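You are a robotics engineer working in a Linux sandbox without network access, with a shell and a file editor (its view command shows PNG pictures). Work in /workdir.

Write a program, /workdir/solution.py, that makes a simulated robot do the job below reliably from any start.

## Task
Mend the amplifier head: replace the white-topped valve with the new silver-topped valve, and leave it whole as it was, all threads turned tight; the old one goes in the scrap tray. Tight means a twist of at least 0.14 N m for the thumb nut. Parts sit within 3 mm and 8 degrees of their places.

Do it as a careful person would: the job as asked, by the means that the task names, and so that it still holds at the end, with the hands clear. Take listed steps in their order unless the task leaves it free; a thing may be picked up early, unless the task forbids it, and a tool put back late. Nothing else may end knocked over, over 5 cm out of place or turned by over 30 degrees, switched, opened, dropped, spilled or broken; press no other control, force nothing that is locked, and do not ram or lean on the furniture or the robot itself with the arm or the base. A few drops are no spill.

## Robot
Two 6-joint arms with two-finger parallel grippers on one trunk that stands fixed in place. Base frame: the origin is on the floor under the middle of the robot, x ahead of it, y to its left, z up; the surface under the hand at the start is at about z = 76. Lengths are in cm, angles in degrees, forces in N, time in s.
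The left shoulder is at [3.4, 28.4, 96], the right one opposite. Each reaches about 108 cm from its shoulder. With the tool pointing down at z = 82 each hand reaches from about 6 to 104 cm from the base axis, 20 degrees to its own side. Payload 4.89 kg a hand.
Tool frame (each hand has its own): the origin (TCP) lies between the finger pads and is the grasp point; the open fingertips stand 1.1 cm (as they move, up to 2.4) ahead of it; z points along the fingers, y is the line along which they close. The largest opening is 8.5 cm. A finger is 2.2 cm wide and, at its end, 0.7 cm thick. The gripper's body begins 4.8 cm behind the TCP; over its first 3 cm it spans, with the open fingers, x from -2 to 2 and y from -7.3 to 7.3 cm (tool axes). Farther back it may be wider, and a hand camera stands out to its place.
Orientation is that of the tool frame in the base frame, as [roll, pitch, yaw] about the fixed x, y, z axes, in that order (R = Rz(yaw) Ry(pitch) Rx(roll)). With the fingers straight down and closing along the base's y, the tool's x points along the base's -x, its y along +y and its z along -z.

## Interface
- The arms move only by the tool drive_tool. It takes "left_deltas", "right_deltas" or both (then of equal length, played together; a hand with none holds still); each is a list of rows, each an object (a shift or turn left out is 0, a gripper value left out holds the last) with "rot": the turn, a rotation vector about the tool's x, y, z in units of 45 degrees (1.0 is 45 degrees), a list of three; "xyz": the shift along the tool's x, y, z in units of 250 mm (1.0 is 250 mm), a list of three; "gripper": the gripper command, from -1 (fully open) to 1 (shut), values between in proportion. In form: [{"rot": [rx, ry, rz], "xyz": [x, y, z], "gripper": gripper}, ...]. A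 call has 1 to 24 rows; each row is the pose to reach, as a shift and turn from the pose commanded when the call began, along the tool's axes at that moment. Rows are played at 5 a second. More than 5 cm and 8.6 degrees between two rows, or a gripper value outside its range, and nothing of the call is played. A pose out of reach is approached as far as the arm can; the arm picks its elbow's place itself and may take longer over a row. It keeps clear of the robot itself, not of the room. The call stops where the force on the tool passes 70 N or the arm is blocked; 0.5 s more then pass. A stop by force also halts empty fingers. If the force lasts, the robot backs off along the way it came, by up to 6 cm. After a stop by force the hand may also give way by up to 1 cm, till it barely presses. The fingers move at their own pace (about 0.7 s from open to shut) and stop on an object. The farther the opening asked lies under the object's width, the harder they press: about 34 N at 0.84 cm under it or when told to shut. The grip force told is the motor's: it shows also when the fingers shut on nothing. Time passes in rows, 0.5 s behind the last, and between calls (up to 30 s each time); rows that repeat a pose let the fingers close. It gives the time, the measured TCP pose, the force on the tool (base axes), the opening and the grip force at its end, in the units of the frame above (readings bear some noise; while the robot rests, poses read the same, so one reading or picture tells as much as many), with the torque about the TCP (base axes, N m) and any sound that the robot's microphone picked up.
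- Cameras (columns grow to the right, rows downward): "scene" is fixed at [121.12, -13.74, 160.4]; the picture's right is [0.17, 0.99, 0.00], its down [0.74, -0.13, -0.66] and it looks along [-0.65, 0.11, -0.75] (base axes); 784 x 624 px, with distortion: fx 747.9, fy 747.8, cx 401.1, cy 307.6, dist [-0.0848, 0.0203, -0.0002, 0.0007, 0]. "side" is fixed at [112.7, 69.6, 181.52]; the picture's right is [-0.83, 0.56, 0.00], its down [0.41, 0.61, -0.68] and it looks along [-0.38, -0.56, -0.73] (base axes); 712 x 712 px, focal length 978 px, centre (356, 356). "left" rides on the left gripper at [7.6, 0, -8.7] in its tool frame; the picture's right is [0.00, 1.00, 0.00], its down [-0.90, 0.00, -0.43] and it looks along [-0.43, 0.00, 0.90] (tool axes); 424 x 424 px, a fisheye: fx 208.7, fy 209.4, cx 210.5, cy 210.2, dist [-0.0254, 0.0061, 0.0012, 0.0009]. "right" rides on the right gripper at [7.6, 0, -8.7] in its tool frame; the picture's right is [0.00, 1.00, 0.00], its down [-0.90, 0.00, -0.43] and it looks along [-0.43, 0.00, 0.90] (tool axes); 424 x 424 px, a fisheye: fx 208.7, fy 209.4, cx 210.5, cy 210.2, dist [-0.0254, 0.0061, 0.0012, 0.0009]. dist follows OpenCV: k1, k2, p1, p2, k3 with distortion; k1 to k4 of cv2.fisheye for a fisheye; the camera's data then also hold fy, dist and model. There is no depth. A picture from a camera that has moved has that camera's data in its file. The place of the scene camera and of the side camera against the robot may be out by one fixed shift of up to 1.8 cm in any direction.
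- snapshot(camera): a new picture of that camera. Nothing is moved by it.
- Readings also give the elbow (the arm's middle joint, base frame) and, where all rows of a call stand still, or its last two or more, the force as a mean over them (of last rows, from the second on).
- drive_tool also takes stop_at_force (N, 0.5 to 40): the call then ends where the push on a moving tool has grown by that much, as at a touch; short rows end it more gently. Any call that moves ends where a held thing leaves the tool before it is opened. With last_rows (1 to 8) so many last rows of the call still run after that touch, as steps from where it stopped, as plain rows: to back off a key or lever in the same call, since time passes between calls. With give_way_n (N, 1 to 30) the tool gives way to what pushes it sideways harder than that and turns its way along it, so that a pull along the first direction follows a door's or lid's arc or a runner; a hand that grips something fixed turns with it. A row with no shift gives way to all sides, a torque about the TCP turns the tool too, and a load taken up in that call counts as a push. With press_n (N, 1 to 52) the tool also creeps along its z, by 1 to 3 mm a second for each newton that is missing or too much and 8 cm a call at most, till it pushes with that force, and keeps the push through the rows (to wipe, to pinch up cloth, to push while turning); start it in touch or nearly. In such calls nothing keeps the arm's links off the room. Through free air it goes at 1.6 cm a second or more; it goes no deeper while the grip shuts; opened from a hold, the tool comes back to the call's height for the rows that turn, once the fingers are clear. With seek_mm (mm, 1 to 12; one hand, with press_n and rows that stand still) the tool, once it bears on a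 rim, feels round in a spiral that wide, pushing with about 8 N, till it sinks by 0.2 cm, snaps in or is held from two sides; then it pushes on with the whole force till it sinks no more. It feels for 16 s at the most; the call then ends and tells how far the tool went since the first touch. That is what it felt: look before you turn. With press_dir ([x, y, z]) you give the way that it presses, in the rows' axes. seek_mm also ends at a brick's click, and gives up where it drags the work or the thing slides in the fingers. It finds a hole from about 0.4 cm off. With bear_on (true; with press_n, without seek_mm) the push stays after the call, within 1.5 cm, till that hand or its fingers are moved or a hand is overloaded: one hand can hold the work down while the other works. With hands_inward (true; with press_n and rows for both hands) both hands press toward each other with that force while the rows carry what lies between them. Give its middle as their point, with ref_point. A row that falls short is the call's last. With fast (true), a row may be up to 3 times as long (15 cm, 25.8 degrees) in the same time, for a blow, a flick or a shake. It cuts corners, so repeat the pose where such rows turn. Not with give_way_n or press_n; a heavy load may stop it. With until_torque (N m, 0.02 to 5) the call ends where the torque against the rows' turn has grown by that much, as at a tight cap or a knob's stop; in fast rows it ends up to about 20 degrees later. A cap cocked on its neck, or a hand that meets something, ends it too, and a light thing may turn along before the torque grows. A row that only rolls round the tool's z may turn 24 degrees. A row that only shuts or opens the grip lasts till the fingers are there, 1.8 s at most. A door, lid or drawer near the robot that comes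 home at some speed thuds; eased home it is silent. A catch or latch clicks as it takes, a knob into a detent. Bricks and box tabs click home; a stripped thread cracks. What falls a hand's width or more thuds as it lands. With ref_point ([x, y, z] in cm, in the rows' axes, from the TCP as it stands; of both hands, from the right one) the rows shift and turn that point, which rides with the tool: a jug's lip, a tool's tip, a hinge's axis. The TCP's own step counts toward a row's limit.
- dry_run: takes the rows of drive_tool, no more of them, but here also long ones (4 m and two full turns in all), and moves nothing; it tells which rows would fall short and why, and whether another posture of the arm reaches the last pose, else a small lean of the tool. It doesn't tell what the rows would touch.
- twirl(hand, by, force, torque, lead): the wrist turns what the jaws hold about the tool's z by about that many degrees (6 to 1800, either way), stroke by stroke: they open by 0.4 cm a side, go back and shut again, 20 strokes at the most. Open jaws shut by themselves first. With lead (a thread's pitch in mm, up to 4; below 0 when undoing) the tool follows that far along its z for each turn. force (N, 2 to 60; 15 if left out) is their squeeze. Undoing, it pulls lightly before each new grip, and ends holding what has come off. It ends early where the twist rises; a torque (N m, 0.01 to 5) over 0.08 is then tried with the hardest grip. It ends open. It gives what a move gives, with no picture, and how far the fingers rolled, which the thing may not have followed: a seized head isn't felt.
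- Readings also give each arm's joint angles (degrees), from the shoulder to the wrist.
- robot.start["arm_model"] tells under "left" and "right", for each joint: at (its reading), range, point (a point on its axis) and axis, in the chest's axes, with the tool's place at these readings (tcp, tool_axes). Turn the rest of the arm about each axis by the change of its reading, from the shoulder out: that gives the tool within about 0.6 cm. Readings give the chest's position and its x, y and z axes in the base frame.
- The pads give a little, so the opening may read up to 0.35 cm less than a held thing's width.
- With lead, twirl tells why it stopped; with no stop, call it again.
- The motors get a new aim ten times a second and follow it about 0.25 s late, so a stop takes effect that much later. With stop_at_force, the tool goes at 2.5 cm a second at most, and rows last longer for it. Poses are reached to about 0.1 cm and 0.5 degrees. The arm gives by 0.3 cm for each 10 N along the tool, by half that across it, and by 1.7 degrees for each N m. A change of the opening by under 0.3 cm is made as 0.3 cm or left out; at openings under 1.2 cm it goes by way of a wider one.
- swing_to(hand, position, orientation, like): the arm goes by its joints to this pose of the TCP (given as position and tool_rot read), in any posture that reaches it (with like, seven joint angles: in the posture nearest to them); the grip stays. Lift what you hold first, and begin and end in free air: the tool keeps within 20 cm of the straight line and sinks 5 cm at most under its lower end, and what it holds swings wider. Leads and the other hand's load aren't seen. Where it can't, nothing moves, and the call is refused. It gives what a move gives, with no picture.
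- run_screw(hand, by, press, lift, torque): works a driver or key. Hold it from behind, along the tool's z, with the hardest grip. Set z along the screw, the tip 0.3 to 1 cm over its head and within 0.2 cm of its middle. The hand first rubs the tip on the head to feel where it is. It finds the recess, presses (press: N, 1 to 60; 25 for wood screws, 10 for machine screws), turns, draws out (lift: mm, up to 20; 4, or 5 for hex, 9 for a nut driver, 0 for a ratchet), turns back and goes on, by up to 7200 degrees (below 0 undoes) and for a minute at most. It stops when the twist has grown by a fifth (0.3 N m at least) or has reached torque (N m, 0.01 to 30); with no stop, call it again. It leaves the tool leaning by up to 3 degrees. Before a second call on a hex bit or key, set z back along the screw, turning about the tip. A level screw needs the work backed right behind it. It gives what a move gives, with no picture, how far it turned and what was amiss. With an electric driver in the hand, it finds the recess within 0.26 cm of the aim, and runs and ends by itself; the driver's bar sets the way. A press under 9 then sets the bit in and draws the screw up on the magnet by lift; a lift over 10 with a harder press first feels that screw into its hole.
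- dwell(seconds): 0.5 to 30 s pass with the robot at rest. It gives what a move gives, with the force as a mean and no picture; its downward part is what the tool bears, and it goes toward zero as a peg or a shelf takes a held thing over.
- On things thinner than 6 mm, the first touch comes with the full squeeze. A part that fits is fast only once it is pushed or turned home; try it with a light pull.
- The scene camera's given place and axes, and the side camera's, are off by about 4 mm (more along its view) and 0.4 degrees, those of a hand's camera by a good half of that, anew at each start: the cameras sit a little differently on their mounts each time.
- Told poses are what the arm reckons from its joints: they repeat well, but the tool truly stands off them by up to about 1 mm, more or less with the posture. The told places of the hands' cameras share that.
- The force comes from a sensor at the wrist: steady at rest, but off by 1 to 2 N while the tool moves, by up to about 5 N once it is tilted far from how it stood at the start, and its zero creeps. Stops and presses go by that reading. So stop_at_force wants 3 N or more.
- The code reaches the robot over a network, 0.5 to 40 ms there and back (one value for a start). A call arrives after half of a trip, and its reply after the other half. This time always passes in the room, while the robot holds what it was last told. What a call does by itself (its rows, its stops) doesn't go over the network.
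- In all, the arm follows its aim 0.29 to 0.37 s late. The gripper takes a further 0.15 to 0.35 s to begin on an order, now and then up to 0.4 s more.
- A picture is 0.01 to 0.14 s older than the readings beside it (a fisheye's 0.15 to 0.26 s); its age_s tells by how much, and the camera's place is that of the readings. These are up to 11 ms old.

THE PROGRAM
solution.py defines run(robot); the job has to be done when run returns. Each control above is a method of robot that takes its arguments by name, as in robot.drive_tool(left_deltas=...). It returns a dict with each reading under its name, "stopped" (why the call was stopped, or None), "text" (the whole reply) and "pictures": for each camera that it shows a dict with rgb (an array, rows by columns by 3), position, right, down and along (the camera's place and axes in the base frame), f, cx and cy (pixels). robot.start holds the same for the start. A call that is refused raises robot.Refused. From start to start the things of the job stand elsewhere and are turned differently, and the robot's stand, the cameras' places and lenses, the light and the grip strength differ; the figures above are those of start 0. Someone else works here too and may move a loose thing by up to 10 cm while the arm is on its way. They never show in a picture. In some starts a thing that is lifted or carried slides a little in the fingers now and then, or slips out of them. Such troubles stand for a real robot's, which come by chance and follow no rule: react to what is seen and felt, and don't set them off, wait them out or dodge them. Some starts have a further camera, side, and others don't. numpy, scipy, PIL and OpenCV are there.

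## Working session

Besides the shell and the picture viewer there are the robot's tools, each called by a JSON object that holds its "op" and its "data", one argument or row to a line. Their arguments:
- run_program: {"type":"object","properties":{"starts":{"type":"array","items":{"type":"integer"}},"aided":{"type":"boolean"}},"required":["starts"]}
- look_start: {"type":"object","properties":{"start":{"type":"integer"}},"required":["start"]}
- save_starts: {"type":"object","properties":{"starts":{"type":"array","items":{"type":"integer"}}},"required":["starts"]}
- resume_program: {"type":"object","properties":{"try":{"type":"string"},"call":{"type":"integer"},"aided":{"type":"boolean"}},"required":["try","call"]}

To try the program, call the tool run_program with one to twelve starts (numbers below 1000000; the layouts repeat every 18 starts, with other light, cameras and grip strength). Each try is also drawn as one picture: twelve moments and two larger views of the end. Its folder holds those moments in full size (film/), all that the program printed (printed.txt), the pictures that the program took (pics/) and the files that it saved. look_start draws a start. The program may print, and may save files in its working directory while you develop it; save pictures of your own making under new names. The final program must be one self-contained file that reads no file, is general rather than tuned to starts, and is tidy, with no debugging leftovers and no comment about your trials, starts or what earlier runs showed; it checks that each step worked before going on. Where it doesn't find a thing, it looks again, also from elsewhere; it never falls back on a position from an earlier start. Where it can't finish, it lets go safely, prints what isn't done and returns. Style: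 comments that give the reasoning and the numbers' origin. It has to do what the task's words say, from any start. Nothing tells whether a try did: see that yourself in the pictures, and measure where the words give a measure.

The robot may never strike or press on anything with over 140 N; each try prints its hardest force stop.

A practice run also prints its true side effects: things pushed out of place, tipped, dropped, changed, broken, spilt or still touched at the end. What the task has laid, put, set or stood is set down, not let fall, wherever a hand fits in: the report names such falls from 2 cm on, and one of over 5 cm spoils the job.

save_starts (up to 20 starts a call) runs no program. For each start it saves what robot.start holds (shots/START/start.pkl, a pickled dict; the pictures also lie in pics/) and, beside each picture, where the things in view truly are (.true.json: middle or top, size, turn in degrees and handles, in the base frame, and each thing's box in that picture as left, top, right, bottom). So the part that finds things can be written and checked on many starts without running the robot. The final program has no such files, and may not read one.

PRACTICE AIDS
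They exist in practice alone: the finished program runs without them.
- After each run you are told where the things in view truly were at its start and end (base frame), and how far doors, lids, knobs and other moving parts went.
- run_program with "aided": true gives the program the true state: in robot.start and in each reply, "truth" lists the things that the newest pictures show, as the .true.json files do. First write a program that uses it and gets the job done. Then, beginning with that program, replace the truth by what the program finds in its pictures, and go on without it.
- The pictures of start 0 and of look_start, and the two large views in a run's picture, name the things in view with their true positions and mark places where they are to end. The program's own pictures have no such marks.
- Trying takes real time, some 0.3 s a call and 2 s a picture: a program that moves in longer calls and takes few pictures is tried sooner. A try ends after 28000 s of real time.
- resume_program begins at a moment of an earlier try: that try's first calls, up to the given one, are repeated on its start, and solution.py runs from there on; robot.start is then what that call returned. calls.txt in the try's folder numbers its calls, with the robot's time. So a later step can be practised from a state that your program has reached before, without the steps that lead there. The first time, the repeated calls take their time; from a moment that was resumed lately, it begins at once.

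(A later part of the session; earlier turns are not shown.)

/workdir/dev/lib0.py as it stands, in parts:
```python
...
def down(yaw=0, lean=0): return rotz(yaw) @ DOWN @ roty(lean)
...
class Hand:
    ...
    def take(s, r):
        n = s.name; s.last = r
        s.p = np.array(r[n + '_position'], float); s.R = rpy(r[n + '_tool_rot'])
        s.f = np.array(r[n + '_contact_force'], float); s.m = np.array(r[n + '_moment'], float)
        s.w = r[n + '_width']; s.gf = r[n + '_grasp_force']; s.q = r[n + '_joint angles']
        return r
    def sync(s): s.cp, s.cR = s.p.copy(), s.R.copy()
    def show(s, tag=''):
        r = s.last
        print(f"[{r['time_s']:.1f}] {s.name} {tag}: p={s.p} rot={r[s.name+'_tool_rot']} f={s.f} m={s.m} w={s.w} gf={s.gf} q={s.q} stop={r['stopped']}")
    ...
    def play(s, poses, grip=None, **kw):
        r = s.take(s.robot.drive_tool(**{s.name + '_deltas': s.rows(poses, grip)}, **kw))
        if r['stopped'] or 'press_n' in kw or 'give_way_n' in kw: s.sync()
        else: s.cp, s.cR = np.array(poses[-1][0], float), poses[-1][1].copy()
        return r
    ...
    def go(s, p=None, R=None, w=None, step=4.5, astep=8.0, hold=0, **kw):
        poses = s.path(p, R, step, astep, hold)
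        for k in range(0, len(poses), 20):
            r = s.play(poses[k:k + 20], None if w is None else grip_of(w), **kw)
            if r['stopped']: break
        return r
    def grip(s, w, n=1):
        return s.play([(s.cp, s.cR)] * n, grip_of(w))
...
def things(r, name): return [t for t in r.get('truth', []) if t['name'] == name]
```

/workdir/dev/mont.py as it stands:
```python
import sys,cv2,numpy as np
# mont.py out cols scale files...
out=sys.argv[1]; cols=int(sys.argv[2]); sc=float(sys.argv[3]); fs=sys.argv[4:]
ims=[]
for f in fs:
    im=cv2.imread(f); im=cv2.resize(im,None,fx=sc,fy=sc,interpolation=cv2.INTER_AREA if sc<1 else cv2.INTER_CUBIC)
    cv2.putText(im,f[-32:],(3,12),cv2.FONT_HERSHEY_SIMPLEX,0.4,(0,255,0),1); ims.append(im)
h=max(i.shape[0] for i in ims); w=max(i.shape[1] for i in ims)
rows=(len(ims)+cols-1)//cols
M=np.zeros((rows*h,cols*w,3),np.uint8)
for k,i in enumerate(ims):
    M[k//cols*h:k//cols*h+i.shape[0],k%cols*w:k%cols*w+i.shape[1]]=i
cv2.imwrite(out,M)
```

{"op": "resume_program", "data": {
  "try": "006_start0",
  "call": 113,
  "aided": true
}}

```text
start 0: the program ran to its end; ended at 622 s after 96 calls; force stops 0; side effects: none; picture: runs/008_start0/film.png
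truly, at the start (base frame, cm): valve cage middle [73.5, 0.0, 85.0], turned -90.0 degrees; silver-topped valve middle [73.5, 2.2, 84.2], turned -90.0 degrees; silver-topped valve middle [75.7, 27.7, 77.5], turned -65.0 degrees; thumb nut middle [73.5, 5.4, 89.5], turned -90.0 degrees; thumb nut middle [73.5, -5.4, 89.5], turned -90.0 degrees; white-topped valve middle [73.5, -2.2, 84.2], turned -90.0 degrees; scrap top [73.6, -27.0, 76.4], turned -98.0 degrees; scrap tray middle [73.6, -27.0, 77.4], turned -98.0 degrees; valve holder middle [74.7, 22.4, 77.0], turned -80.0 degrees; amp head middle [72.8, 0.0, 83.1], turned -90.0 degrees; cross screwdriver middle [90.0, -26.0, 77.5], turned -82.0 degrees
truly, at the end (base frame, cm): valve cage middle [60.1, 0.0, 80.0], turned -90.0 degrees; silver-topped valve middle [73.5, 2.2, 84.2], turned -90.0 degrees; silver-topped valve middle [73.5, -2.2, 84.3], turned -167.0 degrees; thumb nut middle [60.1, -17.1, 76.5], turned 91.0 degrees; thumb nut middle [60.1, -12.0, 76.5], turned -90.0 degrees; white-topped valve middle [73.7, -27.0, 80.4], turned -90.0 degrees; scrap top [73.6, -27.0, 76.4], turned -98.0 degrees; scrap tray middle [73.6, -27.0, 77.4], turned -98.0 degrees; valve holder middle [75.1, 19.9, 77.0], turned -80.0 degrees; amp head middle [72.8, 0.0, 83.1], turned -90.0 degrees; cross screwdriver middle [90.0, -26.0, 77.5], turned -82.0 degrees; flat screwdriver middle [95.5, -26.0, 77.5], turned -86.0 degrees
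 0), ([73.4, -2.2, 84.3], -167.0, 1)]
[597.0] left peck -0.2 0: p=[73.29 -2.22 88.31] rot=[180.0, -0.2, -90.4] f=[ 0.7 -0.9 -0.1] m=[0.15 0.1  0.01] w=2.76 gf=19.8 q=[23.7, 48.6, 0.0, 58.6, 107.3, 89.8, 113.2] stop=stopped in row 6 (left hand): the force on the tool changed by as much as was asked; the commanded pose now lies on the row's line, as far along as the tool got
    [([73.5, 2.2, 84.2], -90.0, 0), ([73.3, -2.2, 85.1], -167.0, 1)]
[600.5] left peck -0.3 0: p=[73.3  -2.23 88.34] rot=[-179.9, -0.2, -90.4] f=[ 1.9 -1.7  0.5] m=[0.16 0.05 0.01] w=2.76 gf=20.0 q=[23.7, 48.6, 0.0, 58.7, 107.5, 89.8, 113.2] stop=stopped in row 6 (left hand): the force on the tool changed by as much as was asked; the commanded pose now lies on the row's line, as far along as the tool got
    [([73.5, 2.2, 84.2], -90.0, 0), ([73.3, -2.2, 85.1], -167.0, 1)]
[604.0] left peck 0 0.2: p=[73.39 -1.97 88.46] rot=[180.0, -0.2, -90.4] f=[ 0.4 -0.9  0.6] m=[0.09 0.06 0.04] w=2.76 gf=19.7 q=[23.5, 48.5, 0.0, 58.7, 107.2, 89.8, 113.0] stop=stopped in row 6 (left hand): the force on the tool changed by as much as was asked; the commanded pose now lies on the row's line, as far along as the tool got
    [([73.5, 2.2, 84.2], -90.0, 0), ([73.4, -1.9, 85.2], -167.0, 1)]
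[608.3] left peck 0 -0.2: p=[73.49 -2.34 87.59] rot=[180.0, -0.2, -90.4] f=[ 0.7 -0.8  1. ] m=[0.15 0.13 0.04] w=2.76 gf=19.6 q=[23.7, 49.3, 0.0, 58.4, 107.8, 89.8, 113.3] stop=stopped in row 9 (left hand): the force on the tool changed by as much as was asked; the commanded pose now lies on the row's line, as far along as the tool got
    [([73.5, 2.2, 84.2], -90.0, 0), ([73.5, -2.3, 84.3], -167.0, 0)]
[616.3] left seek: p=[73.53 -2.25 87.58] rot=[179.6, -0.6, -90.0] f=[ 0.2 -1.5  1.2] m=[0.14 0.18 0.01] w=2.76 gf=19.9 q=[23.4, 49.4, 0.0, 58.2, 107.5, 89.3, 113.4] stop=stopped in row 3 (left hand): it sank and bears again, or is held from two sides; the commanded pose is now the measured one
.6]
right_elbow: [12.69, -40.88, 138.02]
left joints allow a turn about the tool's z of: [280.0, -60.0]
the left tool went since the first touch: [-0.29, -0.16, -0.87]
chest position: [-0.01, -0.01, 96.0]
chest axes: [[1.0, 0.0, 0.0001], [0.0, 1.0, 0.0], [-0.0001, 0.0, 1.0]]
stopped in row 3 (left hand): it sank and bears again, or is held from two sides; the commanded pose is now the measured one
    [([73.5, 2.2, 84.2], -90.0, 0), ([73.5, -2.2, 84.3], -167.0, 1)]
    [([73.5, 2.2, 84.2], -90.0, 0), ([73.5, -2.2, 84.3], -167.0, 0)]
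```

```bash
cd /workdir; head -44 runs/008_start0/printed.txt | sed 's/ m=\[[^]]*\]//; s/stop=stopped.*/STOP/' | cut -c1-170; P=runs/008_start0/pics; python3 dev/mont.py dev/m1.png 4 1.0 $(ls $P/*left.png | tail -28 | sed -n '1p;4,18p')
```

```text
    [([74.7, 22.4, 77.0], -80.0, 0)]
[515.0] left holder: p=[74.74 22.41 78.01] rot=[-180.0, -0.1, 100.1] f=[ 0.8 -0.7  0.2] w=8.53 gf=0.0 q=[5.1, 44.0, 0.0, 84.5, 128.4, 90.1, -74.8] stop=None
[517.1] left holder: p=[74.74 22.41 78.01] rot=[-180.0, -0.1, 100.1] f=[ 1.1 -0.7  0.3] w=7.01 gf=20.8 q=[5.1, 44.0, 0.0, 84.4, 128.4, 90.1, -74.8] stop=None
    [([75.1, 19.9, 77.0], -80.0, 0)]
    [([73.5, 2.2, 84.2], -90.0, 0), ([75.7, 27.7, 77.5], -68.0, 92)]
    [([73.5, 2.2, 84.2], -90.0, 0), ([75.7, 27.7, 77.5], -68.0, 92)]
[530.8] left vertical pick: p=[75.7  27.67 78.69] rot=[-179.9, 0.0, -170.3] f=[ 0.7 -1.1  0.2] w=3.13 gf=29.2 q=[0.7, 43.0, 0.0, 85.0, 128.1, 89.9, 10.4] stop=None
    [([73.5, 2.2, 84.2], -90.0, 0), ([75.7, 27.7, 81.6], -68.0, 92)]
[538.0] left laid: p=[63.05 29.97 78.71] rot=[-179.8, -0.1, -70.2] f=[ 1.2 -0.7  1.3] w=3.13 gf=29.2 q=[-1.4, 30.1, 0.0, 109.6, 139.9, 90.0, 108.5] STOP
    [([73.5, 2.2, 84.2], -90.0, 0), ([63.0, 30.0, 77.5], 32.0, 92)]
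    [([73.5, 2.2, 84.2], -90.0, 0), ([63.0, 30.0, 77.5], 32.0, 92)]
[546.5] left slant pick: p=[62.17 32.27 78.66] rot=[179.9, -44.8, -69.6] f=[ 2.6 -2.1  0. ] w=2.76 gf=20.2 q=[-22.4, 32.3, 0.0, 123.4, 153.5, 45.3, 87.1] stop=None
    [([73.5, 2.2, 84.2], -90.0, 0), ([63.0, 29.9, 77.5], 32.0, 92)]
    [([73.5, 2.2, 84.2], -90.0, 0), ([63.0, 29.9, 84.6], 33.0, 93)]
[553.6] left upright: p=[62.2  32.28 85.63] rot=[-180.0, 42.8, -179.7] f=[ 3.3  0.  -1.3] w=2.76 gf=19.9 q=[-5.2, 26.9, 0.0, 135.1, 204.7, 86.7, -3.6] stop=None
    [([73.5, 2.2, 84.2], -90.0, 0), ([63.2, 32.3, 83.1], -168.0, 5)]
[556.7] left stood: p=[62.21 32.3  82.56] rot=[-180.0, 42.8, -179.7] f=[ 3.6  0.1 -0.3] w=2.76 gf=20.1 q=[-5.2, 32.6, 0.0, 135.0, 210.3, 86.7, -3.6] STOP
    [([73.5, 2.2, 84.2], -90.0, 0), ([63.3, 32.3, 80.1], -168.0, 5)]
    [([73.5, 2.2, 84.2], -90.0, 0), ([62.9, 32.3, 80.0], -167.0, 0)]
    [([73.5, 2.2, 84.2], -90.0, 0), ([62.9, 32.3, 80.0], -167.0, 0)]
    [([73.5, 2.2, 84.2], -90.0, 0), ([62.9, 32.3, 80.0], -167.0, 0)]
[569.0] left top pick: p=[62.84 32.23 83.29] rot=[180.0, -0.2, -90.4] f=[ 0.8 -0.9  1.3] w=2.76 gf=19.3 q=[-3.8, 24.7, 0.0, 109.1, 133.8, 89.7, 85.8] stop=None
    [([73.5, 2.2, 84.2], -90.0, 0), ([62.9, 32.3, 80.0], -167.0, 1)]
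    [([73.5, 2.2, 84.2], -90.0, 0), ([62.8, 32.4, 95.0], -167.0, 1)]
[574.6] left over socket: p=[73.31 -2.3  89.52] rot=[180.0, -0.2, -90.4] f=[ 0.7 -1.4  0. ] w=2.76 gf=20.4 q=[23.7, 48.2, 0.0, 57.6, 105.9, 89.8, 113.3] stop=None
    [([73.5, 2.2, 84.2], -90.0, 0), ([73.3, -2.2, 86.3], -167.0, 1)]
[578.1] left peck 0 0: p=[73.37 -2.3  87.59] rot=[-179.9, -0.2, -90.4] f=[ 1.4 -0.9  0.5] w=2.76 gf=20.0 q=[23.7, 49.1, 0.0, 58.8, 108.1, 89.8, 113.3] STOP
    [([73.5, 2.2, 84.2], -90.0, 0), ([73.4, -2.2, 84.3], -167.0, 1)]
[582.1] left peck 0.1 0: p=[73.5  -2.18 87.8 ] rot=[180.0, -0.3, -90.4] f=[-0.1 -1.3 -0.2] w=2.76 gf=19.9 q=[23.6, 49.1, 0.0, 58.5, 107.7, 89.8, 113.2] STOP
    [([73.5, 2.2, 84.2], -90.0, 0), ([73.5, -2.1, 84.5], -167.0, 1)]
[585.6] left peck 0.2 0: p=[73.76 -2.24 88.47] rot=[180.0, -0.2, -90.4] f=[ 1.  -1.   0.5] w=2.76 gf=19.9 q=[23.6, 49.2, 0.0, 57.3, 106.6, 89.8, 113.1] STOP
    [([73.5, 2.2, 84.2], -90.0, 0), ([73.8, -2.2, 85.2], -167.0, 1)]
[589.1] left peck 0.3 0: p=[73.81 -2.15 88.45] rot=[180.0, -0.2, -90.4] f=[ 0.5 -1.5  1.3] w=2.76 gf=20.2 q=[23.5, 49.2, 0.0, 57.4, 106.6, 89.8, 113.0] STOP
    [([73.5, 2.2, 84.2], -90.0, 0), ([73.8, -2.1, 85.2], -167.0, 1)]
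[593.3] left peck -0.1 0: p=[73.42 -2.23 87.58] rot=[-179.9, -0.2, -90.4] f=[ 1.2 -1.6  1.9] w=2.76 gf=19.6 q=[23.6, 49.1, 0.0, 58.8, 108.1, 89.8, 113.2] STOP
    [([73.5, 2.2, 84.2], -90.0, 0), ([73.4, -2.2, 84.3], -167.0, 1)]
[597.0] left peck -0.2 0: p=[73.29 -2.22 88.31] rot=[180.0, -0.2, -90.4] f=[ 0.7 -0.9 -0.1] w=2.76 gf=19.8 q=[23.7, 48.6, 0.0, 58.6, 107.3, 89.8, 113.2] STOP
    [([73.5, 2.2, 84.2], -90.0, 0), ([73.3, -2.2, 85.1], -167.0, 1)]
[600.5] left peck -0.3 0: p=[73.3  -2.23 88.34] rot=[-179.9, -0.2, -90.4] f=[ 1.9 -1.7  0.5] w=2.76 gf=20.0 q=[23.7, 48.6, 0.0, 58.7, 107.5, 89.8, 113.2] STOP
    [([73.5, 2.2, 84.2], -90.0, 0), ([73.3, -2.2, 85.1], -167.0, 1)]
[604.0] left peck 0 0.2: p=[73.39 -1.97 88.46] rot=[180.0, -0.2, -90.4] f=[ 0.4 -0.9  0.6] w=2.76 gf=19.7 q=[23.5, 48.5, 0.0, 58.7, 107.2, 89.8, 113.0] STOP
    [([73.5, 2.2, 84.2], -90.0, 0), ([73.4, -1.9, 85.2], -167.0, 1)]
[608.3] left peck 0 -0.2: p=[73.49 -2.34 87.59] rot=[180.0, -0.2, -90.4] f=[ 0.7 -0.8  1. ] w=2.76 gf=19.6 q=[23.7, 49.3, 0.0, 58.4, 107.8, 89.8, 113.3] STOP
    [([73.5, 2.2, 84.2], -90.0, 0), ([73.5, -2.3, 84.3], -167.0, 0)]
```

View /workdir/dev/m1.png

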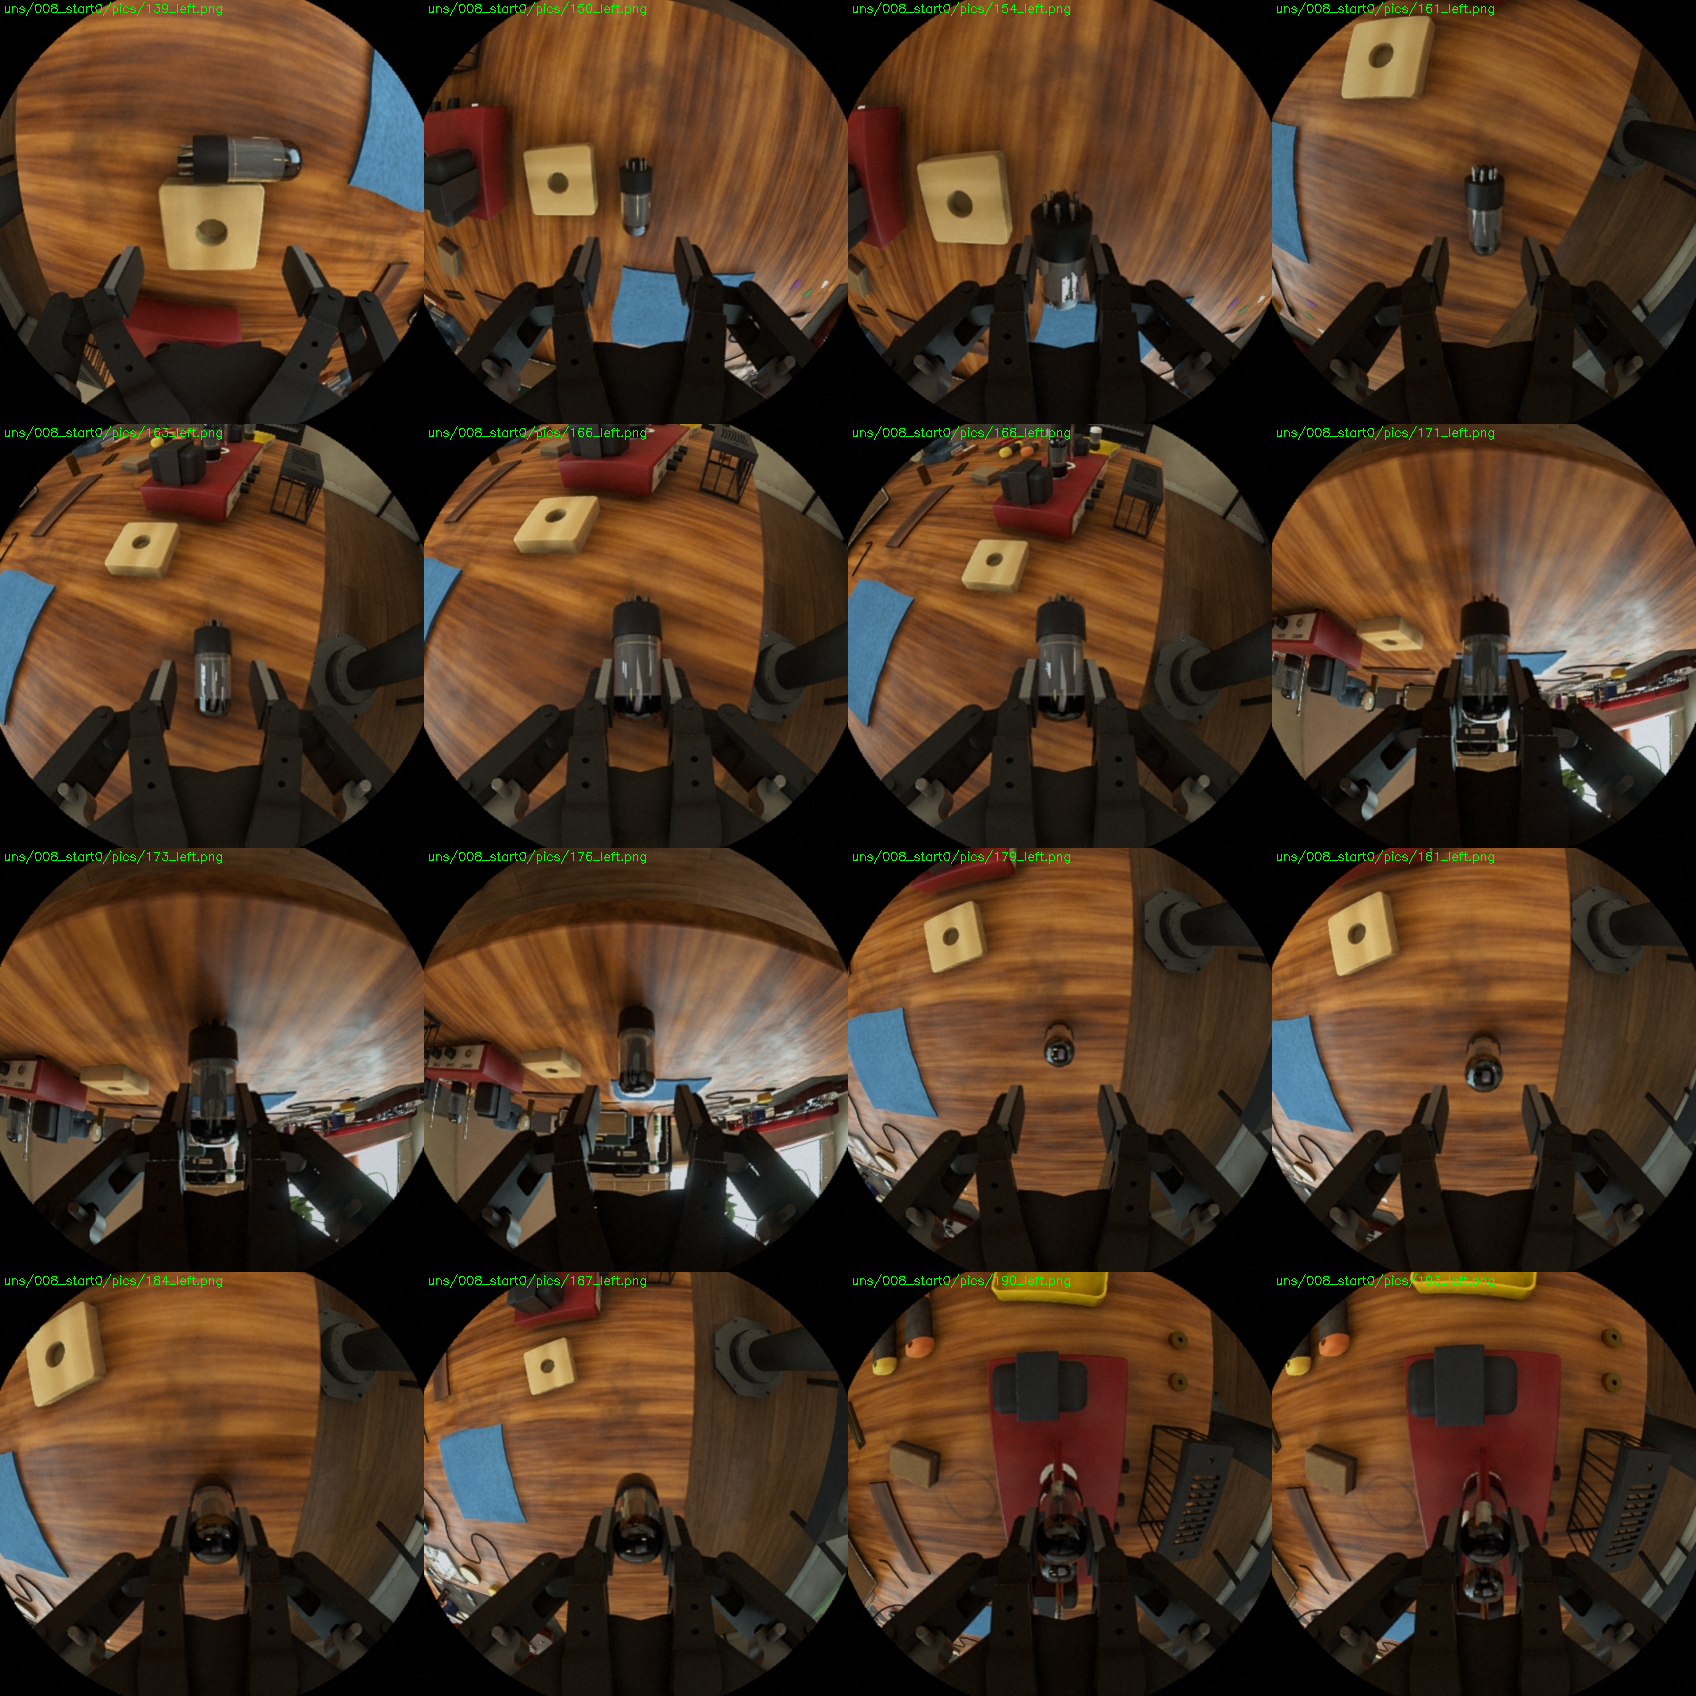

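```bash
cd /workdir; tail -1 runs/008_start0/calls.txt; cat > dev/e7.py <<'E'
def tr(robot, cam, name, k=None):
    r=robot.snapshot(camera=cam); t=things(r,name); print('   ',[(x['centre'],x['yaw'],x['tilt']) for x in t]); return t
def extra(r): print('   ',{k:v for k,v in r.items() if k not in ('text','truth','pictures','time_s') and not k.startswith(('left_','right_','chest'))})
def run(robot):
    np.set_printoptions(precision=2, suppress=True, linewidth=200)
    L, R = Hand(robot, 'left'), Hand(robot, 'right')
    t0=time.time()
    R.go([73.5,-2.2,97], down(90), w=4.6); R.go([73.5,-2.2,87.5], hold=1); R.grip(2.0,2)
    for n in (6,15,25):
        r=R.play([(R.cp,R.cR)]*5, press_n=n); R.show(f'press {n}'); extra(r); tr(robot,'right','silver-topped valve')
    R.go(R.cp+[0,0,0.9],step=0.1,stop_at_force=4); R.show('pull'); tr(robot,'right','silver-topped valve')
    R.go(R.cp+[0,0,-1.2],step=0.1,stop_at_force=10); R.show('push'); tr(robot,'right','silver-topped valve')
    R.grip(4.6); R.go([73.5,-2.2,98])
    R.go([60.1,0,98], down(90), w=7.5); R.go([60.1,0,83.5], hold=1); R.grip(4.5,2); R.show('cage')
    R.go([60.1,0,98.6]); R.go([73.5,0,98.6], hold=1); tr(robot,'right','valve cage')
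    R.go([73.5,0,91], step=1, stop_at_force=4); R.show('cage low')
    for dx,dy in ((0,0),(0.1,0),(0.2,0),(0.3,0),(0,0.2),(0,0.3)):
        R.go([73.5+dx,dy,90.3],hold=1); R.go(R.cp+[0,0,-2.3], step=0.2, stop_at_force=4); R.show(f'peck {dx} {dy}'); tr(robot,'right','valve cage')
        R.go([73.5+dx,dy,90.3])
    R.go([73.85,0.25,90.1],hold=1)
    r=R.play([(R.cp,R.cR)]*3, press_n=10, seek_mm=5); R.show('seek'); extra(r); tr(robot,'right','valve cage')
    R.grip(7.5); R.go(R.cp+[0,0,9], hold=1); tr(robot,'right','valve cage')
    R.go([60.1,-12,97], down(0), w=4); R.go([60.1,-12,78.55], hold=1); R.grip(1.2,2); R.show('nut'); tr(robot,'right','thumb nut')
    R.go([60.1,-12,95]); R.go([73.5,-5.4,95]); R.go([73.5,-5.4,93.4], hold=1); tr(robot,'right','thumb nut')
    for dx,dy in ((0,0),(0.1,0),(0.2,0),(0.3,0),(0,0.2),(0,0)):
        R.go([73.5+dx,-5.4+dy,93.4],hold=1); R.go(R.cp+[0,0,-1.6], step=0.1, stop_at_force=4); R.show(f'peck {dx} {dy}'); tr(robot,'right','thumb nut')
        if (dx,dy)!=(0,0) or k0: R.go([73.5+dx,-5.4+dy,93.4])
E
python3 - <<'E'
s=open('/workdir/dev/e7.py').read()
s=s.replace("        if (dx,dy)!=(0,0) or k0: R.go([73.5+dx,-5.4+dy,93.4])\n","""        R.go([73.5+dx,-5.4+dy,93.4]); R.show('back')
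    R.go([73.8,-5.2,93.1],hold=1)
    r=R.play([(R.cp,R.cR)]*3, press_n=6, seek_mm=5); R.show('seek'); extra(r); tr(robot,'right','thumb nut')
    for k in range(5):
        r=R.take(robot.twirl(hand='right', by=1800, lead=1.0, force=15, torque=0.2)); R.sync(); R.show('twirl'); extra(r); tr(robot,'right','thumb nut'); print('t',time.time()-t0)
        if r['stopped']: break
""")
open('/workdir/dev/e7.py','w').write(s)
E
cat dev/lib0.py dev/e7.py > solution.py
```

```text
209 622.3 s drive_tool
```

{"op": "resume_program", "data": {
  "try": "008_start0",
  "call": 209,
  "aided": true
}}

```text
start 0: the program ran to its end; ended at 834 s after 91 calls; force stops 0; side effects: none; picture: runs/009_start0/film.png
truly, at the start (base frame, cm): valve cage middle [73.5, 0.0, 85.0], turned -90.0 degrees; silver-topped valve middle [73.5, 2.2, 84.2], turned -90.0 degrees; silver-topped valve middle [75.7, 27.7, 77.5], turned -65.0 degrees; thumb nut middle [73.5, 5.4, 89.5], turned -90.0 degrees; thumb nut middle [73.5, -5.4, 89.5], turned -90.0 degrees; white-topped valve middle [73.5, -2.2, 84.2], turned -90.0 degrees; scrap top [73.6, -27.0, 76.4], turned -98.0 degrees; scrap tray middle [73.6, -27.0, 77.4], turned -98.0 degrees; valve holder middle [74.7, 22.4, 77.0], turned -80.0 degrees; amp head middle [72.8, 0.0, 83.1], turned -90.0 degrees; cross screwdriver middle [90.0, -26.0, 77.5], turned -82.0 degrees
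truly, at the end (base frame, cm): valve cage middle [73.5, 0.1, 85.2], turned -90.0 degrees; silver-topped valve middle [73.5, 2.2, 84.2], turned -90.0 degrees; silver-topped valve middle [73.5, -2.2, 84.2], turned -166.0 degrees; thumb nut middle [60.1, -17.1, 76.5], turned 91.0 degrees; thumb nut middle [73.5, -5.4, 89.8], turned 37.0 degrees; white-topped valve middle [73.7, -27.0, 80.4], turned -90.0 degrees; scrap top [73.6, -27.0, 76.4], turned -98.0 degrees; amp head middle [72.8, 0.0, 83.1], turned -90.0 degrees; sanding block middle [92.0, -3.0, 77.3], turned -20.0 degrees; scrap tray middle [73.6, -27.0, 77.4], turned -98.0 degrees; cross screwdriver middle [90.0, -26.0, 77.5], turned -82.0 degrees; valve holder middle [75.1, 19.9, 77.0], turned -80.0 degrees; flat screwdriver middle [95.5, -26.0, 77.5], turned -86.0 degrees; rosewood blank middle [102.0, 10.0, 76.3], turned -87.0 degrees; brass control plate middle [106.0, -10.0, 76.1], turned -70.0 degrees; brass slide middle [113.0, -3.0, 79.0], turned -90.0 degrees
ht hand): the force on the tool changed by as much as was asked; the commanded pose now lies on the row's line, as far along as the tool got
    [([60.1, -17.1, 76.5], 91.0, 0), ([73.6, -5.2, 90.7], -90.0, 0)]
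[718.8] right back: p=[73.41 -5.25 93.35] rot=[-179.9, 0.1, -179.9] f=[ 0.1 -0.6 -0.4] m=[ 0.06  0.03 -0.02] w=2.2 gf=29.2 q=[18.6, 40.9, 0.0, 64.8, 105.7, 90.1, 18.5] stop=None
[723.1] right peck 0 0: p=[73.46 -5.38 92.18] rot=[-179.9, 0.1, -179.9] f=[ 0.6 -0.5  0.6] m=[0.12 0.11 0.  ] w=2.2 gf=29.1 q=[18.5, 41.4, 0.0, 65.7, 107.1, 90.1, 18.4] stop=stopped in row 14 (right hand): the force on the tool changed by as much as was asked; the commanded pose now lies on the row's line, as far along as the tool got
    [([60.1, -17.1, 76.5], 91.0, 0), ([73.5, -5.4, 90.1], -90.0, 0)]
[724.1] right back: p=[73.48 -5.47 93.42] rot=[-179.9, 0.1, -179.9] f=[-0.1 -0.6 -0.6] m=[ 0.12  0.   -0.02] w=2.2 gf=29.3 q=[18.4, 40.8, 0.0, 64.8, 105.7, 90.1, 18.3] stop=None
[731.4] right seek: p=[73.45 -5.37 92.22] rot=[-179.8, 0.0, -179.9] f=[ 0.8 -0.4  0.4] m=[0.08 0.06 0.  ] w=2.2 gf=29.1 q=[18.5, 41.4, 0.0, 65.5, 106.8, 90.2, 18.4] stop=stopped in row 3 (right hand): it sank and bears again, or is held from two sides; the commanded pose is now the measured one
    {'stopped': 'stopped in row 3 (right hand): it sank and bears again, or is held from two sides; the commanded pose is now the measured one', "right joints allow a turn about the tool's z of": [150.0, -190.0], 'the right tool went since the first touch': [-0.34, -0.16, -0.59], 'stopped in row 3 (right hand)': 'it sank and bears again, or is held from two sides; the commanded pose is now the measured one'}
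    [([60.1, -17.1, 76.5], 91.0, 0), ([73.5, -5.4, 90.1], -90.0, 0)]
[796.1] right twirl: p=[73.42 -5.39 91.99] rot=[-179.9, 0.1, 50.2] f=[ 0.1 -0.7  0.1] m=[0.11 0.04 0.  ] w=3.41 gf=0.0 q=[18.5, 41.6, 0.0, 65.6, 107.0, 90.0, 148.3] stop=None
    {'stopped': None, 'fingers rolled': 1030.0, 'strokes': 7}
    [([60.1, -17.1, 76.5], 91.0, 0), ([73.5, -5.4, 89.9], -40.0, 0)]
t 152.19308805465698
[834.0] right twirl: p=[73.45 -5.43 91.97] rot=[-179.8, 0.4, 149.2] f=[ 0.4 -0.6 -0.1] m=[ 0.09  0.08 -0.02] w=3.35 gf=0.0 q=[18.6, 41.5, 0.0, 65.9, 107.5, 90.4, 49.3] stop=the twist at the wrist rose to the torque asked for
    {'stopped': 'the twist at the wrist rose to the torque asked for', 'fingers rolled': 313.0, 'strokes': 4}
    [([60.1, -17.1, 76.5], 91.0, 0), ([73.5, -5.4, 89.8], 37.0, 0)]
t 178.27020955085754
```

```bash
cd /workdir; head -62 runs/009_start0/printed.txt | sed 's/ m=\[[^]]*\]//; s/ q=\[[^]]*\]//; s/stop=stopped in row [0-9]* (right hand): \(.\{30\}\).*/STOP \1/' | cut -c1-190
```

```text
[630.0] right press 6: p=[73.51 -2.23 87.48] rot=[179.8, -0.1, -90.0] f=[-1.1 -1.1  6.1] w=2.76 gf=23.3 stop=None
    {'stopped': None, "right joints allow a turn about the tool's z of": [240.0, -100.0]}
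    [([73.5, 2.2, 84.2], -90.0, 0), ([73.6, -2.2, 84.3], -166.0, 0)]
[631.7] right press 15: p=[73.51 -2.22 87.47] rot=[179.8, -0.1, -90.0] f=[-3.2 -2.  15.5] w=2.76 gf=24.0 stop=None
    {'stopped': None, "right joints allow a turn about the tool's z of": [240.0, -100.0]}
    [([73.5, 2.2, 84.2], -90.0, 0), ([73.6, -2.2, 84.3], -166.0, 0)]
[633.4] right press 25: p=[73.46 -2.25 87.35] rot=[179.8, -0.2, -90.1] f=[-8.  -5.  23.5] w=2.76 gf=23.5 stop=None
    {'stopped': None, "right joints allow a turn about the tool's z of": [240.0, -100.0], 'heard': 'snap'}
    [([73.5, 2.2, 84.2], -90.0, 0), ([73.5, -2.2, 84.2], -166.0, 0)]
[636.0] right pull: p=[73.45 -2.25 87.34] rot=[179.9, -0.1, -90.1] f=[-2.3 -2.1  5.7] w=2.76 gf=22.7 stop=None
    [([73.5, 2.2, 84.2], -90.0, 0), ([73.5, -2.2, 84.2], -166.0, 0)]
[638.0] right push: p=[73.45 -2.25 87.34] rot=[179.9, -0.1, -90.1] f=[-1.8 -1.8  1.4] w=2.76 gf=23.5 STOP the force on the tool changed 
    [([73.5, 2.2, 84.2], -90.0, 0), ([73.5, -2.2, 84.2], -166.0, 0)]
[645.5] right cage: p=[60.16  0.   83.43] rot=[179.9, -0.1, -90.1] f=[-0.2 -1.3  0.5] w=5.55 gf=33.0 stop=None
    [([73.6, -0.1, 95.1], -90.0, 0)]
[652.0] right cage low: p=[73.58  0.02 90.97] rot=[179.9, -0.1, -90.1] f=[ 0.3 -0.8 -1.6] w=5.55 gf=33.0 stop=None
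[654.6] right peck 0 0: p=[73.52  0.02 89.79] rot=[179.9, -0.1, -90.1] f=[-0.6 -0.5 -1.3] w=5.55 gf=33.1 STOP the force on the tool changed 
    [([73.6, 0.0, 86.4], -90.0, 0)]
[657.9] right peck 0.1 0: p=[73.64 -0.01 89.87] rot=[179.9, -0.1, -90.1] f=[-0.1 -1.4  2. ] w=5.55 gf=33.3 STOP the force on the tool changed 
    [([73.7, -0.1, 86.5], -90.0, 0)]
[661.4] right peck 0.2 0: p=[73.65 -0.02 89.89] rot=[179.9, -0.1, -90.1] f=[-0.7 -0.9  1. ] w=5.55 gf=33.2 STOP the force on the tool changed 
    [([73.7, -0.1, 86.4], -90.0, 0)]
[664.8] right peck 0.3 0: p=[73.85  0.   89.86] rot=[179.9, 0.0, -90.1] f=[ 0.7 -0.3  0.6] w=5.55 gf=33.8 STOP the force on the tool changed 
    [([73.9, 0.0, 86.5], -90.0, 0)]
[668.1] right peck 0 0.2: p=[73.47  0.25 89.88] rot=[179.9, 0.0, -90.1] f=[-0.4 -1.   0.2] w=5.55 gf=33.1 STOP the force on the tool changed 
    [([73.5, 0.2, 86.4], -90.0, 0)]
[671.6] right peck 0 0.3: p=[73.49  0.26 89.88] rot=[179.9, -0.1, -90.1] f=[ 0.3 -0.8 -0.8] w=5.55 gf=33.4 STOP the force on the tool changed 
    [([73.6, 0.2, 86.4], -90.0, 0)]
[682.5] right seek: p=[73.49  0.12 88.67] rot=[-179.8, -0.1, -90.1] f=[ 0.2 -0.5  0.2] w=5.55 gf=33.1 STOP it sank and bears again, or is
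    {'stopped': 'stopped in row 3 (right hand): it sank and bears again, or is held from two sides; the commanded pose is now the measured one', "right joints allow a turn about the tool's z
    [([73.6, 0.1, 85.3], -90.0, 0)]
    [([73.5, 0.1, 85.2], -90.0, 0)]
[691.5] right nut: p=[ 60.1  -11.99  78.5 ] rot=[-179.9, 0.1, -179.9] f=[ 0.  -1.2  0. ] w=2.2 gf=28.7 stop=None
    [([60.1, -17.1, 76.5], 91.0, 0), ([60.1, -12.0, 76.5], -90.0, 0)]
    [([60.1, -17.1, 76.5], 91.0, 0), ([73.5, -5.4, 91.5], -90.0, 0)]
[699.9] right peck 0 0: p=[73.5  -5.37 92.12] rot=[-179.9, 0.1, -179.9] f=[ 0.  -0.7  0. ] w=2.2 gf=29.5 STOP the force on the tool changed 
    [([60.1, -17.1, 76.5], 91.0, 0), ([73.5, -5.4, 90.1], -90.0, 0)]
[700.7] right back: p=[73.5  -5.37 93.46] rot=[180.0, 0.1, -179.9] f=[-0.1 -1.2 -1. ] w=2.2 gf=29.2 stop=None
[704.6] right peck 0.1 0: p=[73.54 -5.4  92.64] rot=[-179.9, 0.1, -179.9] f=[-0.2 -0.3 -0.2] w=2.2 gf=29.1 STOP the force on the tool changed 
    [([60.1, -17.1, 76.5], 91.0, 0), ([73.6, -5.4, 90.7], -90.0, 0)]
[705.4] right back: p=[73.68 -5.39 93.36] rot=[-179.9, 0.1, -179.9] f=[ 0.6 -0.6 -1.1] w=2.2 gf=29.0 stop=None
[709.1] right peck 0.2 0: p=[73.75 -5.41 92.74] rot=[-179.9, 0.1, -179.9] f=[ 0.8 -0.6  0.6] w=2.2 gf=28.9 STOP the force on the tool changed 
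    [([60.1, -17.1, 76.5], 91.0, 0), ([73.8, -5.4, 90.8], -90.0, 0)]
[710.0] right back: p=[73.75 -5.41 93.41] rot=[-179.9, 0.1, -179.9] f=[ 0.2 -0.7 -0.5] w=2.2 gf=28.9 stop=None
[713.6] right peck 0.3 0: p=[73.82 -5.41 92.76] rot=[-179.9, 0.1, -179.9] f=[ 0.5 -0.5  0.5] w=2.2 gf=29.2 STOP the force on the tool changed 
    [([60.1, -17.1, 76.5], 91.0, 0), ([73.8, -5.5, 90.8], -90.0, 0)]
[714.4] right back: p=[73.82 -5.42 93.37] rot=[-179.9, 0.1, -179.9] f=[ 0.4 -0.5 -0.7] w=2.2 gf=28.8 stop=None
[717.9] right peck 0 0.2: p=[73.55 -5.18 92.75] rot=[-179.9, 0.1, -179.9] f=[-0.3 -0.8  1. ] w=2.2 gf=29.5 STOP the force on the tool changed 
    [([60.1, -17.1, 76.5], 91.0, 0), ([73.6, -5.2, 90.7], -90.0, 0)]
[718.8] right back: p=[73.41 -5.25 93.35] rot=[-179.9, 0.1, -179.9] f=[ 0.1 -0.6 -0.4] w=2.2 gf=29.2 stop=None
[723.1] right peck 0 0: p=[73.46 -5.38 92.18] rot=[-179.9, 0.1, -179.9] f=[ 0.6 -0.5  0.6] w=2.2 gf=29.1 STOP the force on the tool changed 
    [([60.1, -17.1, 76.5], 91.0, 0), ([73.5, -5.4, 90.1], -90.0, 0)]
[724.1] right back: p=[73.48 -5.47 93.42] rot=[-179.9, 0.1, -179.9] f=[-0.1 -0.6 -0.6] w=2.2 gf=29.3 stop=None
[731.4] right seek: p=[73.45 -5.37 92.22] rot=[-179.8, 0.0, -179.9] f=[ 0.8 -0.4  0.4] w=2.2 gf=29.1 STOP it sank and bears again, or is
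    {'stopped': 'stopped in row 3 (right hand): it sank and bears again, or is held from two sides; the commanded pose is now the measured one', "right joints allow a turn about the tool's z
    [([60.1, -17.1, 76.5], 91.0, 0), ([73.5, -5.4, 90.1], -90.0, 0)]
[796.1] right twirl: p=[73.42 -5.39 91.99] rot=[-179.9, 0.1, 50.2] f=[ 0.1 -0.7  0.1] w=3.41 gf=0.0 stop=None
    {'stopped': None, 'fingers rolled': 1030.0, 'strokes': 7}
    [([60.1, -17.1, 76.5], 91.0, 0), ([73.5, -5.4, 89.9], -40.0, 0)]
t 152.19308805465698
[834.0] right twirl: p=[73.45 -5.43 91.97] rot=[-179.8, 0.4, 149.2] f=[ 0.4 -0.6 -0.1] w=3.35 gf=0.0 stop=the twist at the wrist rose to the torque asked for
    {'stopped': 'the twist at the wrist rose to the torque asked for', 'fingers rolled': 313.0, 'strokes': 4}
```

```bash
cd /workdir; grep -n -E ' (68[2-6]|63[3-8])\.' runs/009_start0/calls.txt; cat > dev/e8.py <<'E'
def tr(robot, cam, name, k=None):
    r=robot.snapshot(camera=cam); t=things(r,name); print('   ',[(x['centre'],x['yaw'],x['tilt'],x['foot_top_z']) for x in t]); return t
def extra(r): print('   ',{k:v for k,v in r.items() if k not in ('text','truth','pictures','time_s') and not k.startswith(('left_','right_','chest','right j'))})
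def run(robot):
    np.set_printoptions(precision=2, suppress=True, linewidth=200)
    L, R = Hand(robot, 'left'), Hand(robot, 'right')
    tr(robot,'scene','valve cage')
    for n in (8,14,20,26,32):
        r=R.play([(R.cp,R.cR)]*5, press_n=n); R.show(f'press {n}'); extra(r); tr(robot,'right','valve cage')
    r=R.take(robot.dwell(seconds=1)); R.show('dwell')
    for k in range(8):
        r=R.go(R.cp+[0,0,0.3],hold=2); R.show('pull'); extra(r); tr(robot,'right','valve cage')
E
cat dev/lib0.py dev/e8.py > solution.py
```

```text
217:217 633.4 s drive_tool
218:218 633.4 s snapshot
219:219 636.0 s drive_tool
220:220 636.0 s snapshot
221:221 638.0 s drive_tool
222:222 638.0 s snapshot
257:257 682.5 s drive_tool
258:258 682.5 s snapshot
259:259 683.8 s drive_tool
260:260 685.0 s drive_tool
261:261 685.0 s snapshot
```

{"op": "resume_program", "data": {
  "try": "009_start0",
  "call": 257,
  "aided": true
}}

```text
start 0: the program ran to its end; ended at 702 s after 28 calls; force stops 0; side effects: va cage is still touched; picture: runs/010_start0/film.png
truly, at the start (base frame, cm): valve cage middle [73.5, 0.0, 85.0], turned -90.0 degrees; silver-topped valve middle [73.5, 2.2, 84.2], turned -90.0 degrees; silver-topped valve middle [75.7, 27.7, 77.5], turned -65.0 degrees; thumb nut middle [73.5, 5.4, 89.5], turned -90.0 degrees; thumb nut middle [73.5, -5.4, 89.5], turned -90.0 degrees; white-topped valve middle [73.5, -2.2, 84.2], turned -90.0 degrees; scrap top [73.6, -27.0, 76.4], turned -98.0 degrees; scrap tray middle [73.6, -27.0, 77.4], turned -98.0 degrees; valve holder middle [74.7, 22.4, 77.0], turned -80.0 degrees; amp head middle [72.8, 0.0, 83.1], turned -90.0 degrees; cross screwdriver middle [90.0, -26.0, 77.5], turned -82.0 degrees
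truly, at the end (base frame, cm): valve cage middle [73.6, 0.1, 86.1], turned -90.0 degrees; silver-topped valve middle [73.5, 2.2, 84.2], turned -90.0 degrees; silver-topped valve middle [73.5, -2.2, 84.2], turned -166.0 degrees; thumb nut middle [60.1, -17.1, 76.5], turned 91.0 degrees; thumb nut middle [60.1, -12.0, 76.5], turned -90.0 degrees; white-topped valve middle [73.7, -27.0, 80.4], turned -90.0 degrees; scrap top [73.6, -27.0, 76.4], turned -98.0 degrees; amp head middle [72.8, 0.0, 83.1], turned -90.0 degrees; sanding block middle [92.0, -3.0, 77.3], turned -20.0 degrees; valve holder middle [75.1, 19.9, 77.0], turned -80.0 degrees; scrap tray middle [73.6, -27.0, 77.4], turned -98.0 degrees; cross screwdriver middle [90.0, -26.0, 77.5], turned -82.0 degrees; rosewood blank middle [102.0, 10.0, 76.3], turned -87.0 degrees; flat screwdriver middle [95.5, -26.0, 77.5], turned -86.0 degrees; brass control plate middle [106.0, -10.0, 76.1], turned -70.0 degrees; brass slide middle [113.0, -3.0, 79.0], turned -90.0 degrees
d': None}
    [([73.6, 0.1, 85.2], -90.0, 1, [81.2, 89.3])]
[690.8] right press 32: p=[73.52  0.17 88.36] rot=[-179.2, 0.2, -90.1] f=[-7.5 -4.5 28.2] m=[ 0.18 -0.05  0.04] w=5.55 gf=33.8 q=[22.3, 47.0, 0.0, 61.8, 109.6, 90.1, -67.6] stop=None
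    {'stopped': None}
    [([73.6, 0.1, 85.2], -90.0, 1, [81.2, 89.3])]
[692.3] right dwell: p=[73.52  0.18 88.34] rot=[-179.2, 0.2, -90.1] f=[-7.2 -4.7 27.8] m=[ 0.2  -0.04  0.05] w=5.55 gf=33.8 q=[22.3, 47.0, 0.0, 61.8, 109.6, 90.1, -67.6] stop=None
[693.6] right pull: p=[73.52  0.18 88.34] rot=[-179.3, 0.2, -90.1] f=[-6.5 -4.6 22.5] m=[ 0.23 -0.04  0.04] w=5.55 gf=33.4 q=[22.3, 47.1, 0.0, 61.7, 109.4, 90.1, -67.6] stop=None
    {'stopped': None}
    [([73.6, 0.1, 85.2], -90.0, 1, [81.2, 89.3])]
[694.8] right pull: p=[73.52  0.18 88.34] rot=[-179.4, 0.2, -90.1] f=[-5.2 -3.9 17.1] m=[ 0.18 -0.02  0.03] w=5.55 gf=32.9 q=[22.3, 47.1, 0.0, 61.6, 109.2, 90.0, -67.6] stop=None
    {'stopped': None}
    [([73.6, 0.1, 85.2], -90.0, 1, [81.2, 89.3])]
[696.1] right pull: p=[73.52  0.18 88.35] rot=[-179.5, 0.2, -90.1] f=[-3.8 -3.3 11.4] m=[ 0.23 -0.01  0.03] w=5.55 gf=33.1 q=[22.3, 47.1, 0.0, 61.5, 109.1, 90.0, -67.6] stop=None
    {'stopped': None}
    [([73.6, 0.1, 85.2], -90.0, 1, [81.2, 89.3])]
[697.3] right pull: p=[73.51  0.18 88.35] rot=[-179.7, 0.2, -90.1] f=[-2.2 -2.4  5.6] m=[0.24 0.02 0.04] w=5.55 gf=33.6 q=[22.3, 47.1, 0.0, 61.4, 108.9, 90.0, -67.7] stop=None
    {'stopped': None}
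    [([73.6, 0.1, 85.2], -90.0, 1, [81.2, 89.3])]
[698.6] right pull: p=[73.51  0.18 88.35] rot=[-179.8, 0.1, -90.1] f=[-0.5 -1.4  0.5] m=[0.25 0.01 0.03] w=5.55 gf=32.3 q=[22.3, 47.2, 0.0, 61.2, 108.6, 90.0, -67.6] stop=None
    {'stopped': None}
    [([73.6, 0.1, 85.3], -90.0, 0, [81.2, 89.3])]
[699.8] right pull: p=[73.52  0.17 88.61] rot=[-179.8, -0.1, -90.1] f=[ 0.5 -0.5 -1.8] m=[ 0.06  0.09 -0.03] w=5.55 gf=33.2 q=[22.3, 47.1, 0.0, 60.9, 108.2, 90.1, -67.5] stop=None
    {'stopped': None}
    [([73.6, 0.1, 85.5], -90.0, 0, [81.4, 89.6])]
[701.1] right pull: p=[73.5   0.17 88.89] rot=[-179.8, -0.1, -90.1] f=[ 0.  -0.8 -1.6] m=[ 0.14  0.02 -0.03] w=5.55 gf=33.1 q=[22.3, 47.0, 0.0, 60.8, 107.9, 90.1, -67.5] stop=None
    {'stopped': None}
    [([73.6, 0.1, 85.8], -90.0, 0, [81.7, 89.8])]
[702.3] right pull: p=[73.52  0.17 89.17] rot=[-179.8, -0.1, -90.1] f=[ 0.1 -0.7 -2. ] m=[ 0.12  0.03 -0.02] w=5.55 gf=33.6 q=[22.3, 46.8, 0.0, 60.6, 107.6, 90.1, -67.5] stop=None
    {'stopped': None}
    [([73.6, 0.1, 86.1], -90.0, 0, [82.0, 90.1])]
```

```bash
cd /workdir; cat > dev/e8.py <<'E'
def tr(robot, cam, name, k=None):
    r=robot.snapshot(camera=cam); t=things(r,name); print('   ',[(x['centre'],x['yaw'],x['tilt'],x['foot_top_z']) for x in t]); return t
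def extra(r): print('   ',{k:v for k,v in r.items() if k not in ('text','truth','pictures','time_s') and not k.startswith(('left_','right_','chest','right j'))})
def run(robot):
    np.set_printoptions(precision=2, suppress=True, linewidth=200)
    L, R = Hand(robot, 'left'), Hand(robot, 'right')
    p0=R.cp.copy()
    for d in ((0,-0.1),(0,-0.2),(0,-0.3),(-0.1,-0.2),(-0.2,-0.1),(0.1,-0.2),(0.2,-0.1),(0,0.2)):
        R.go(p0+[0,0,0.3]); R.go(p0+[d[0],d[1],0.3],hold=1); R.show(f'at {d}')
        R.go(R.cp+[0,0,-1.0],step=0.1,stop_at_force=5); R.show(f'   down'); tr(robot,'right','valve cage')
    R.grip(7.5); R.go(R.cp+[0,0,10]); R.go([55,-25,105], down(0))
    L.go([68,8,100],down(0),w=0); L.go([68,8,95],down(0,-55)); L.go([68.5,8,84.5],hold=2,stop_at_force=4); L.show(); tr(robot,'left','valve cage')
E
cat dev/lib0.py dev/e8.py > solution.py
```

```text
(no output)
```

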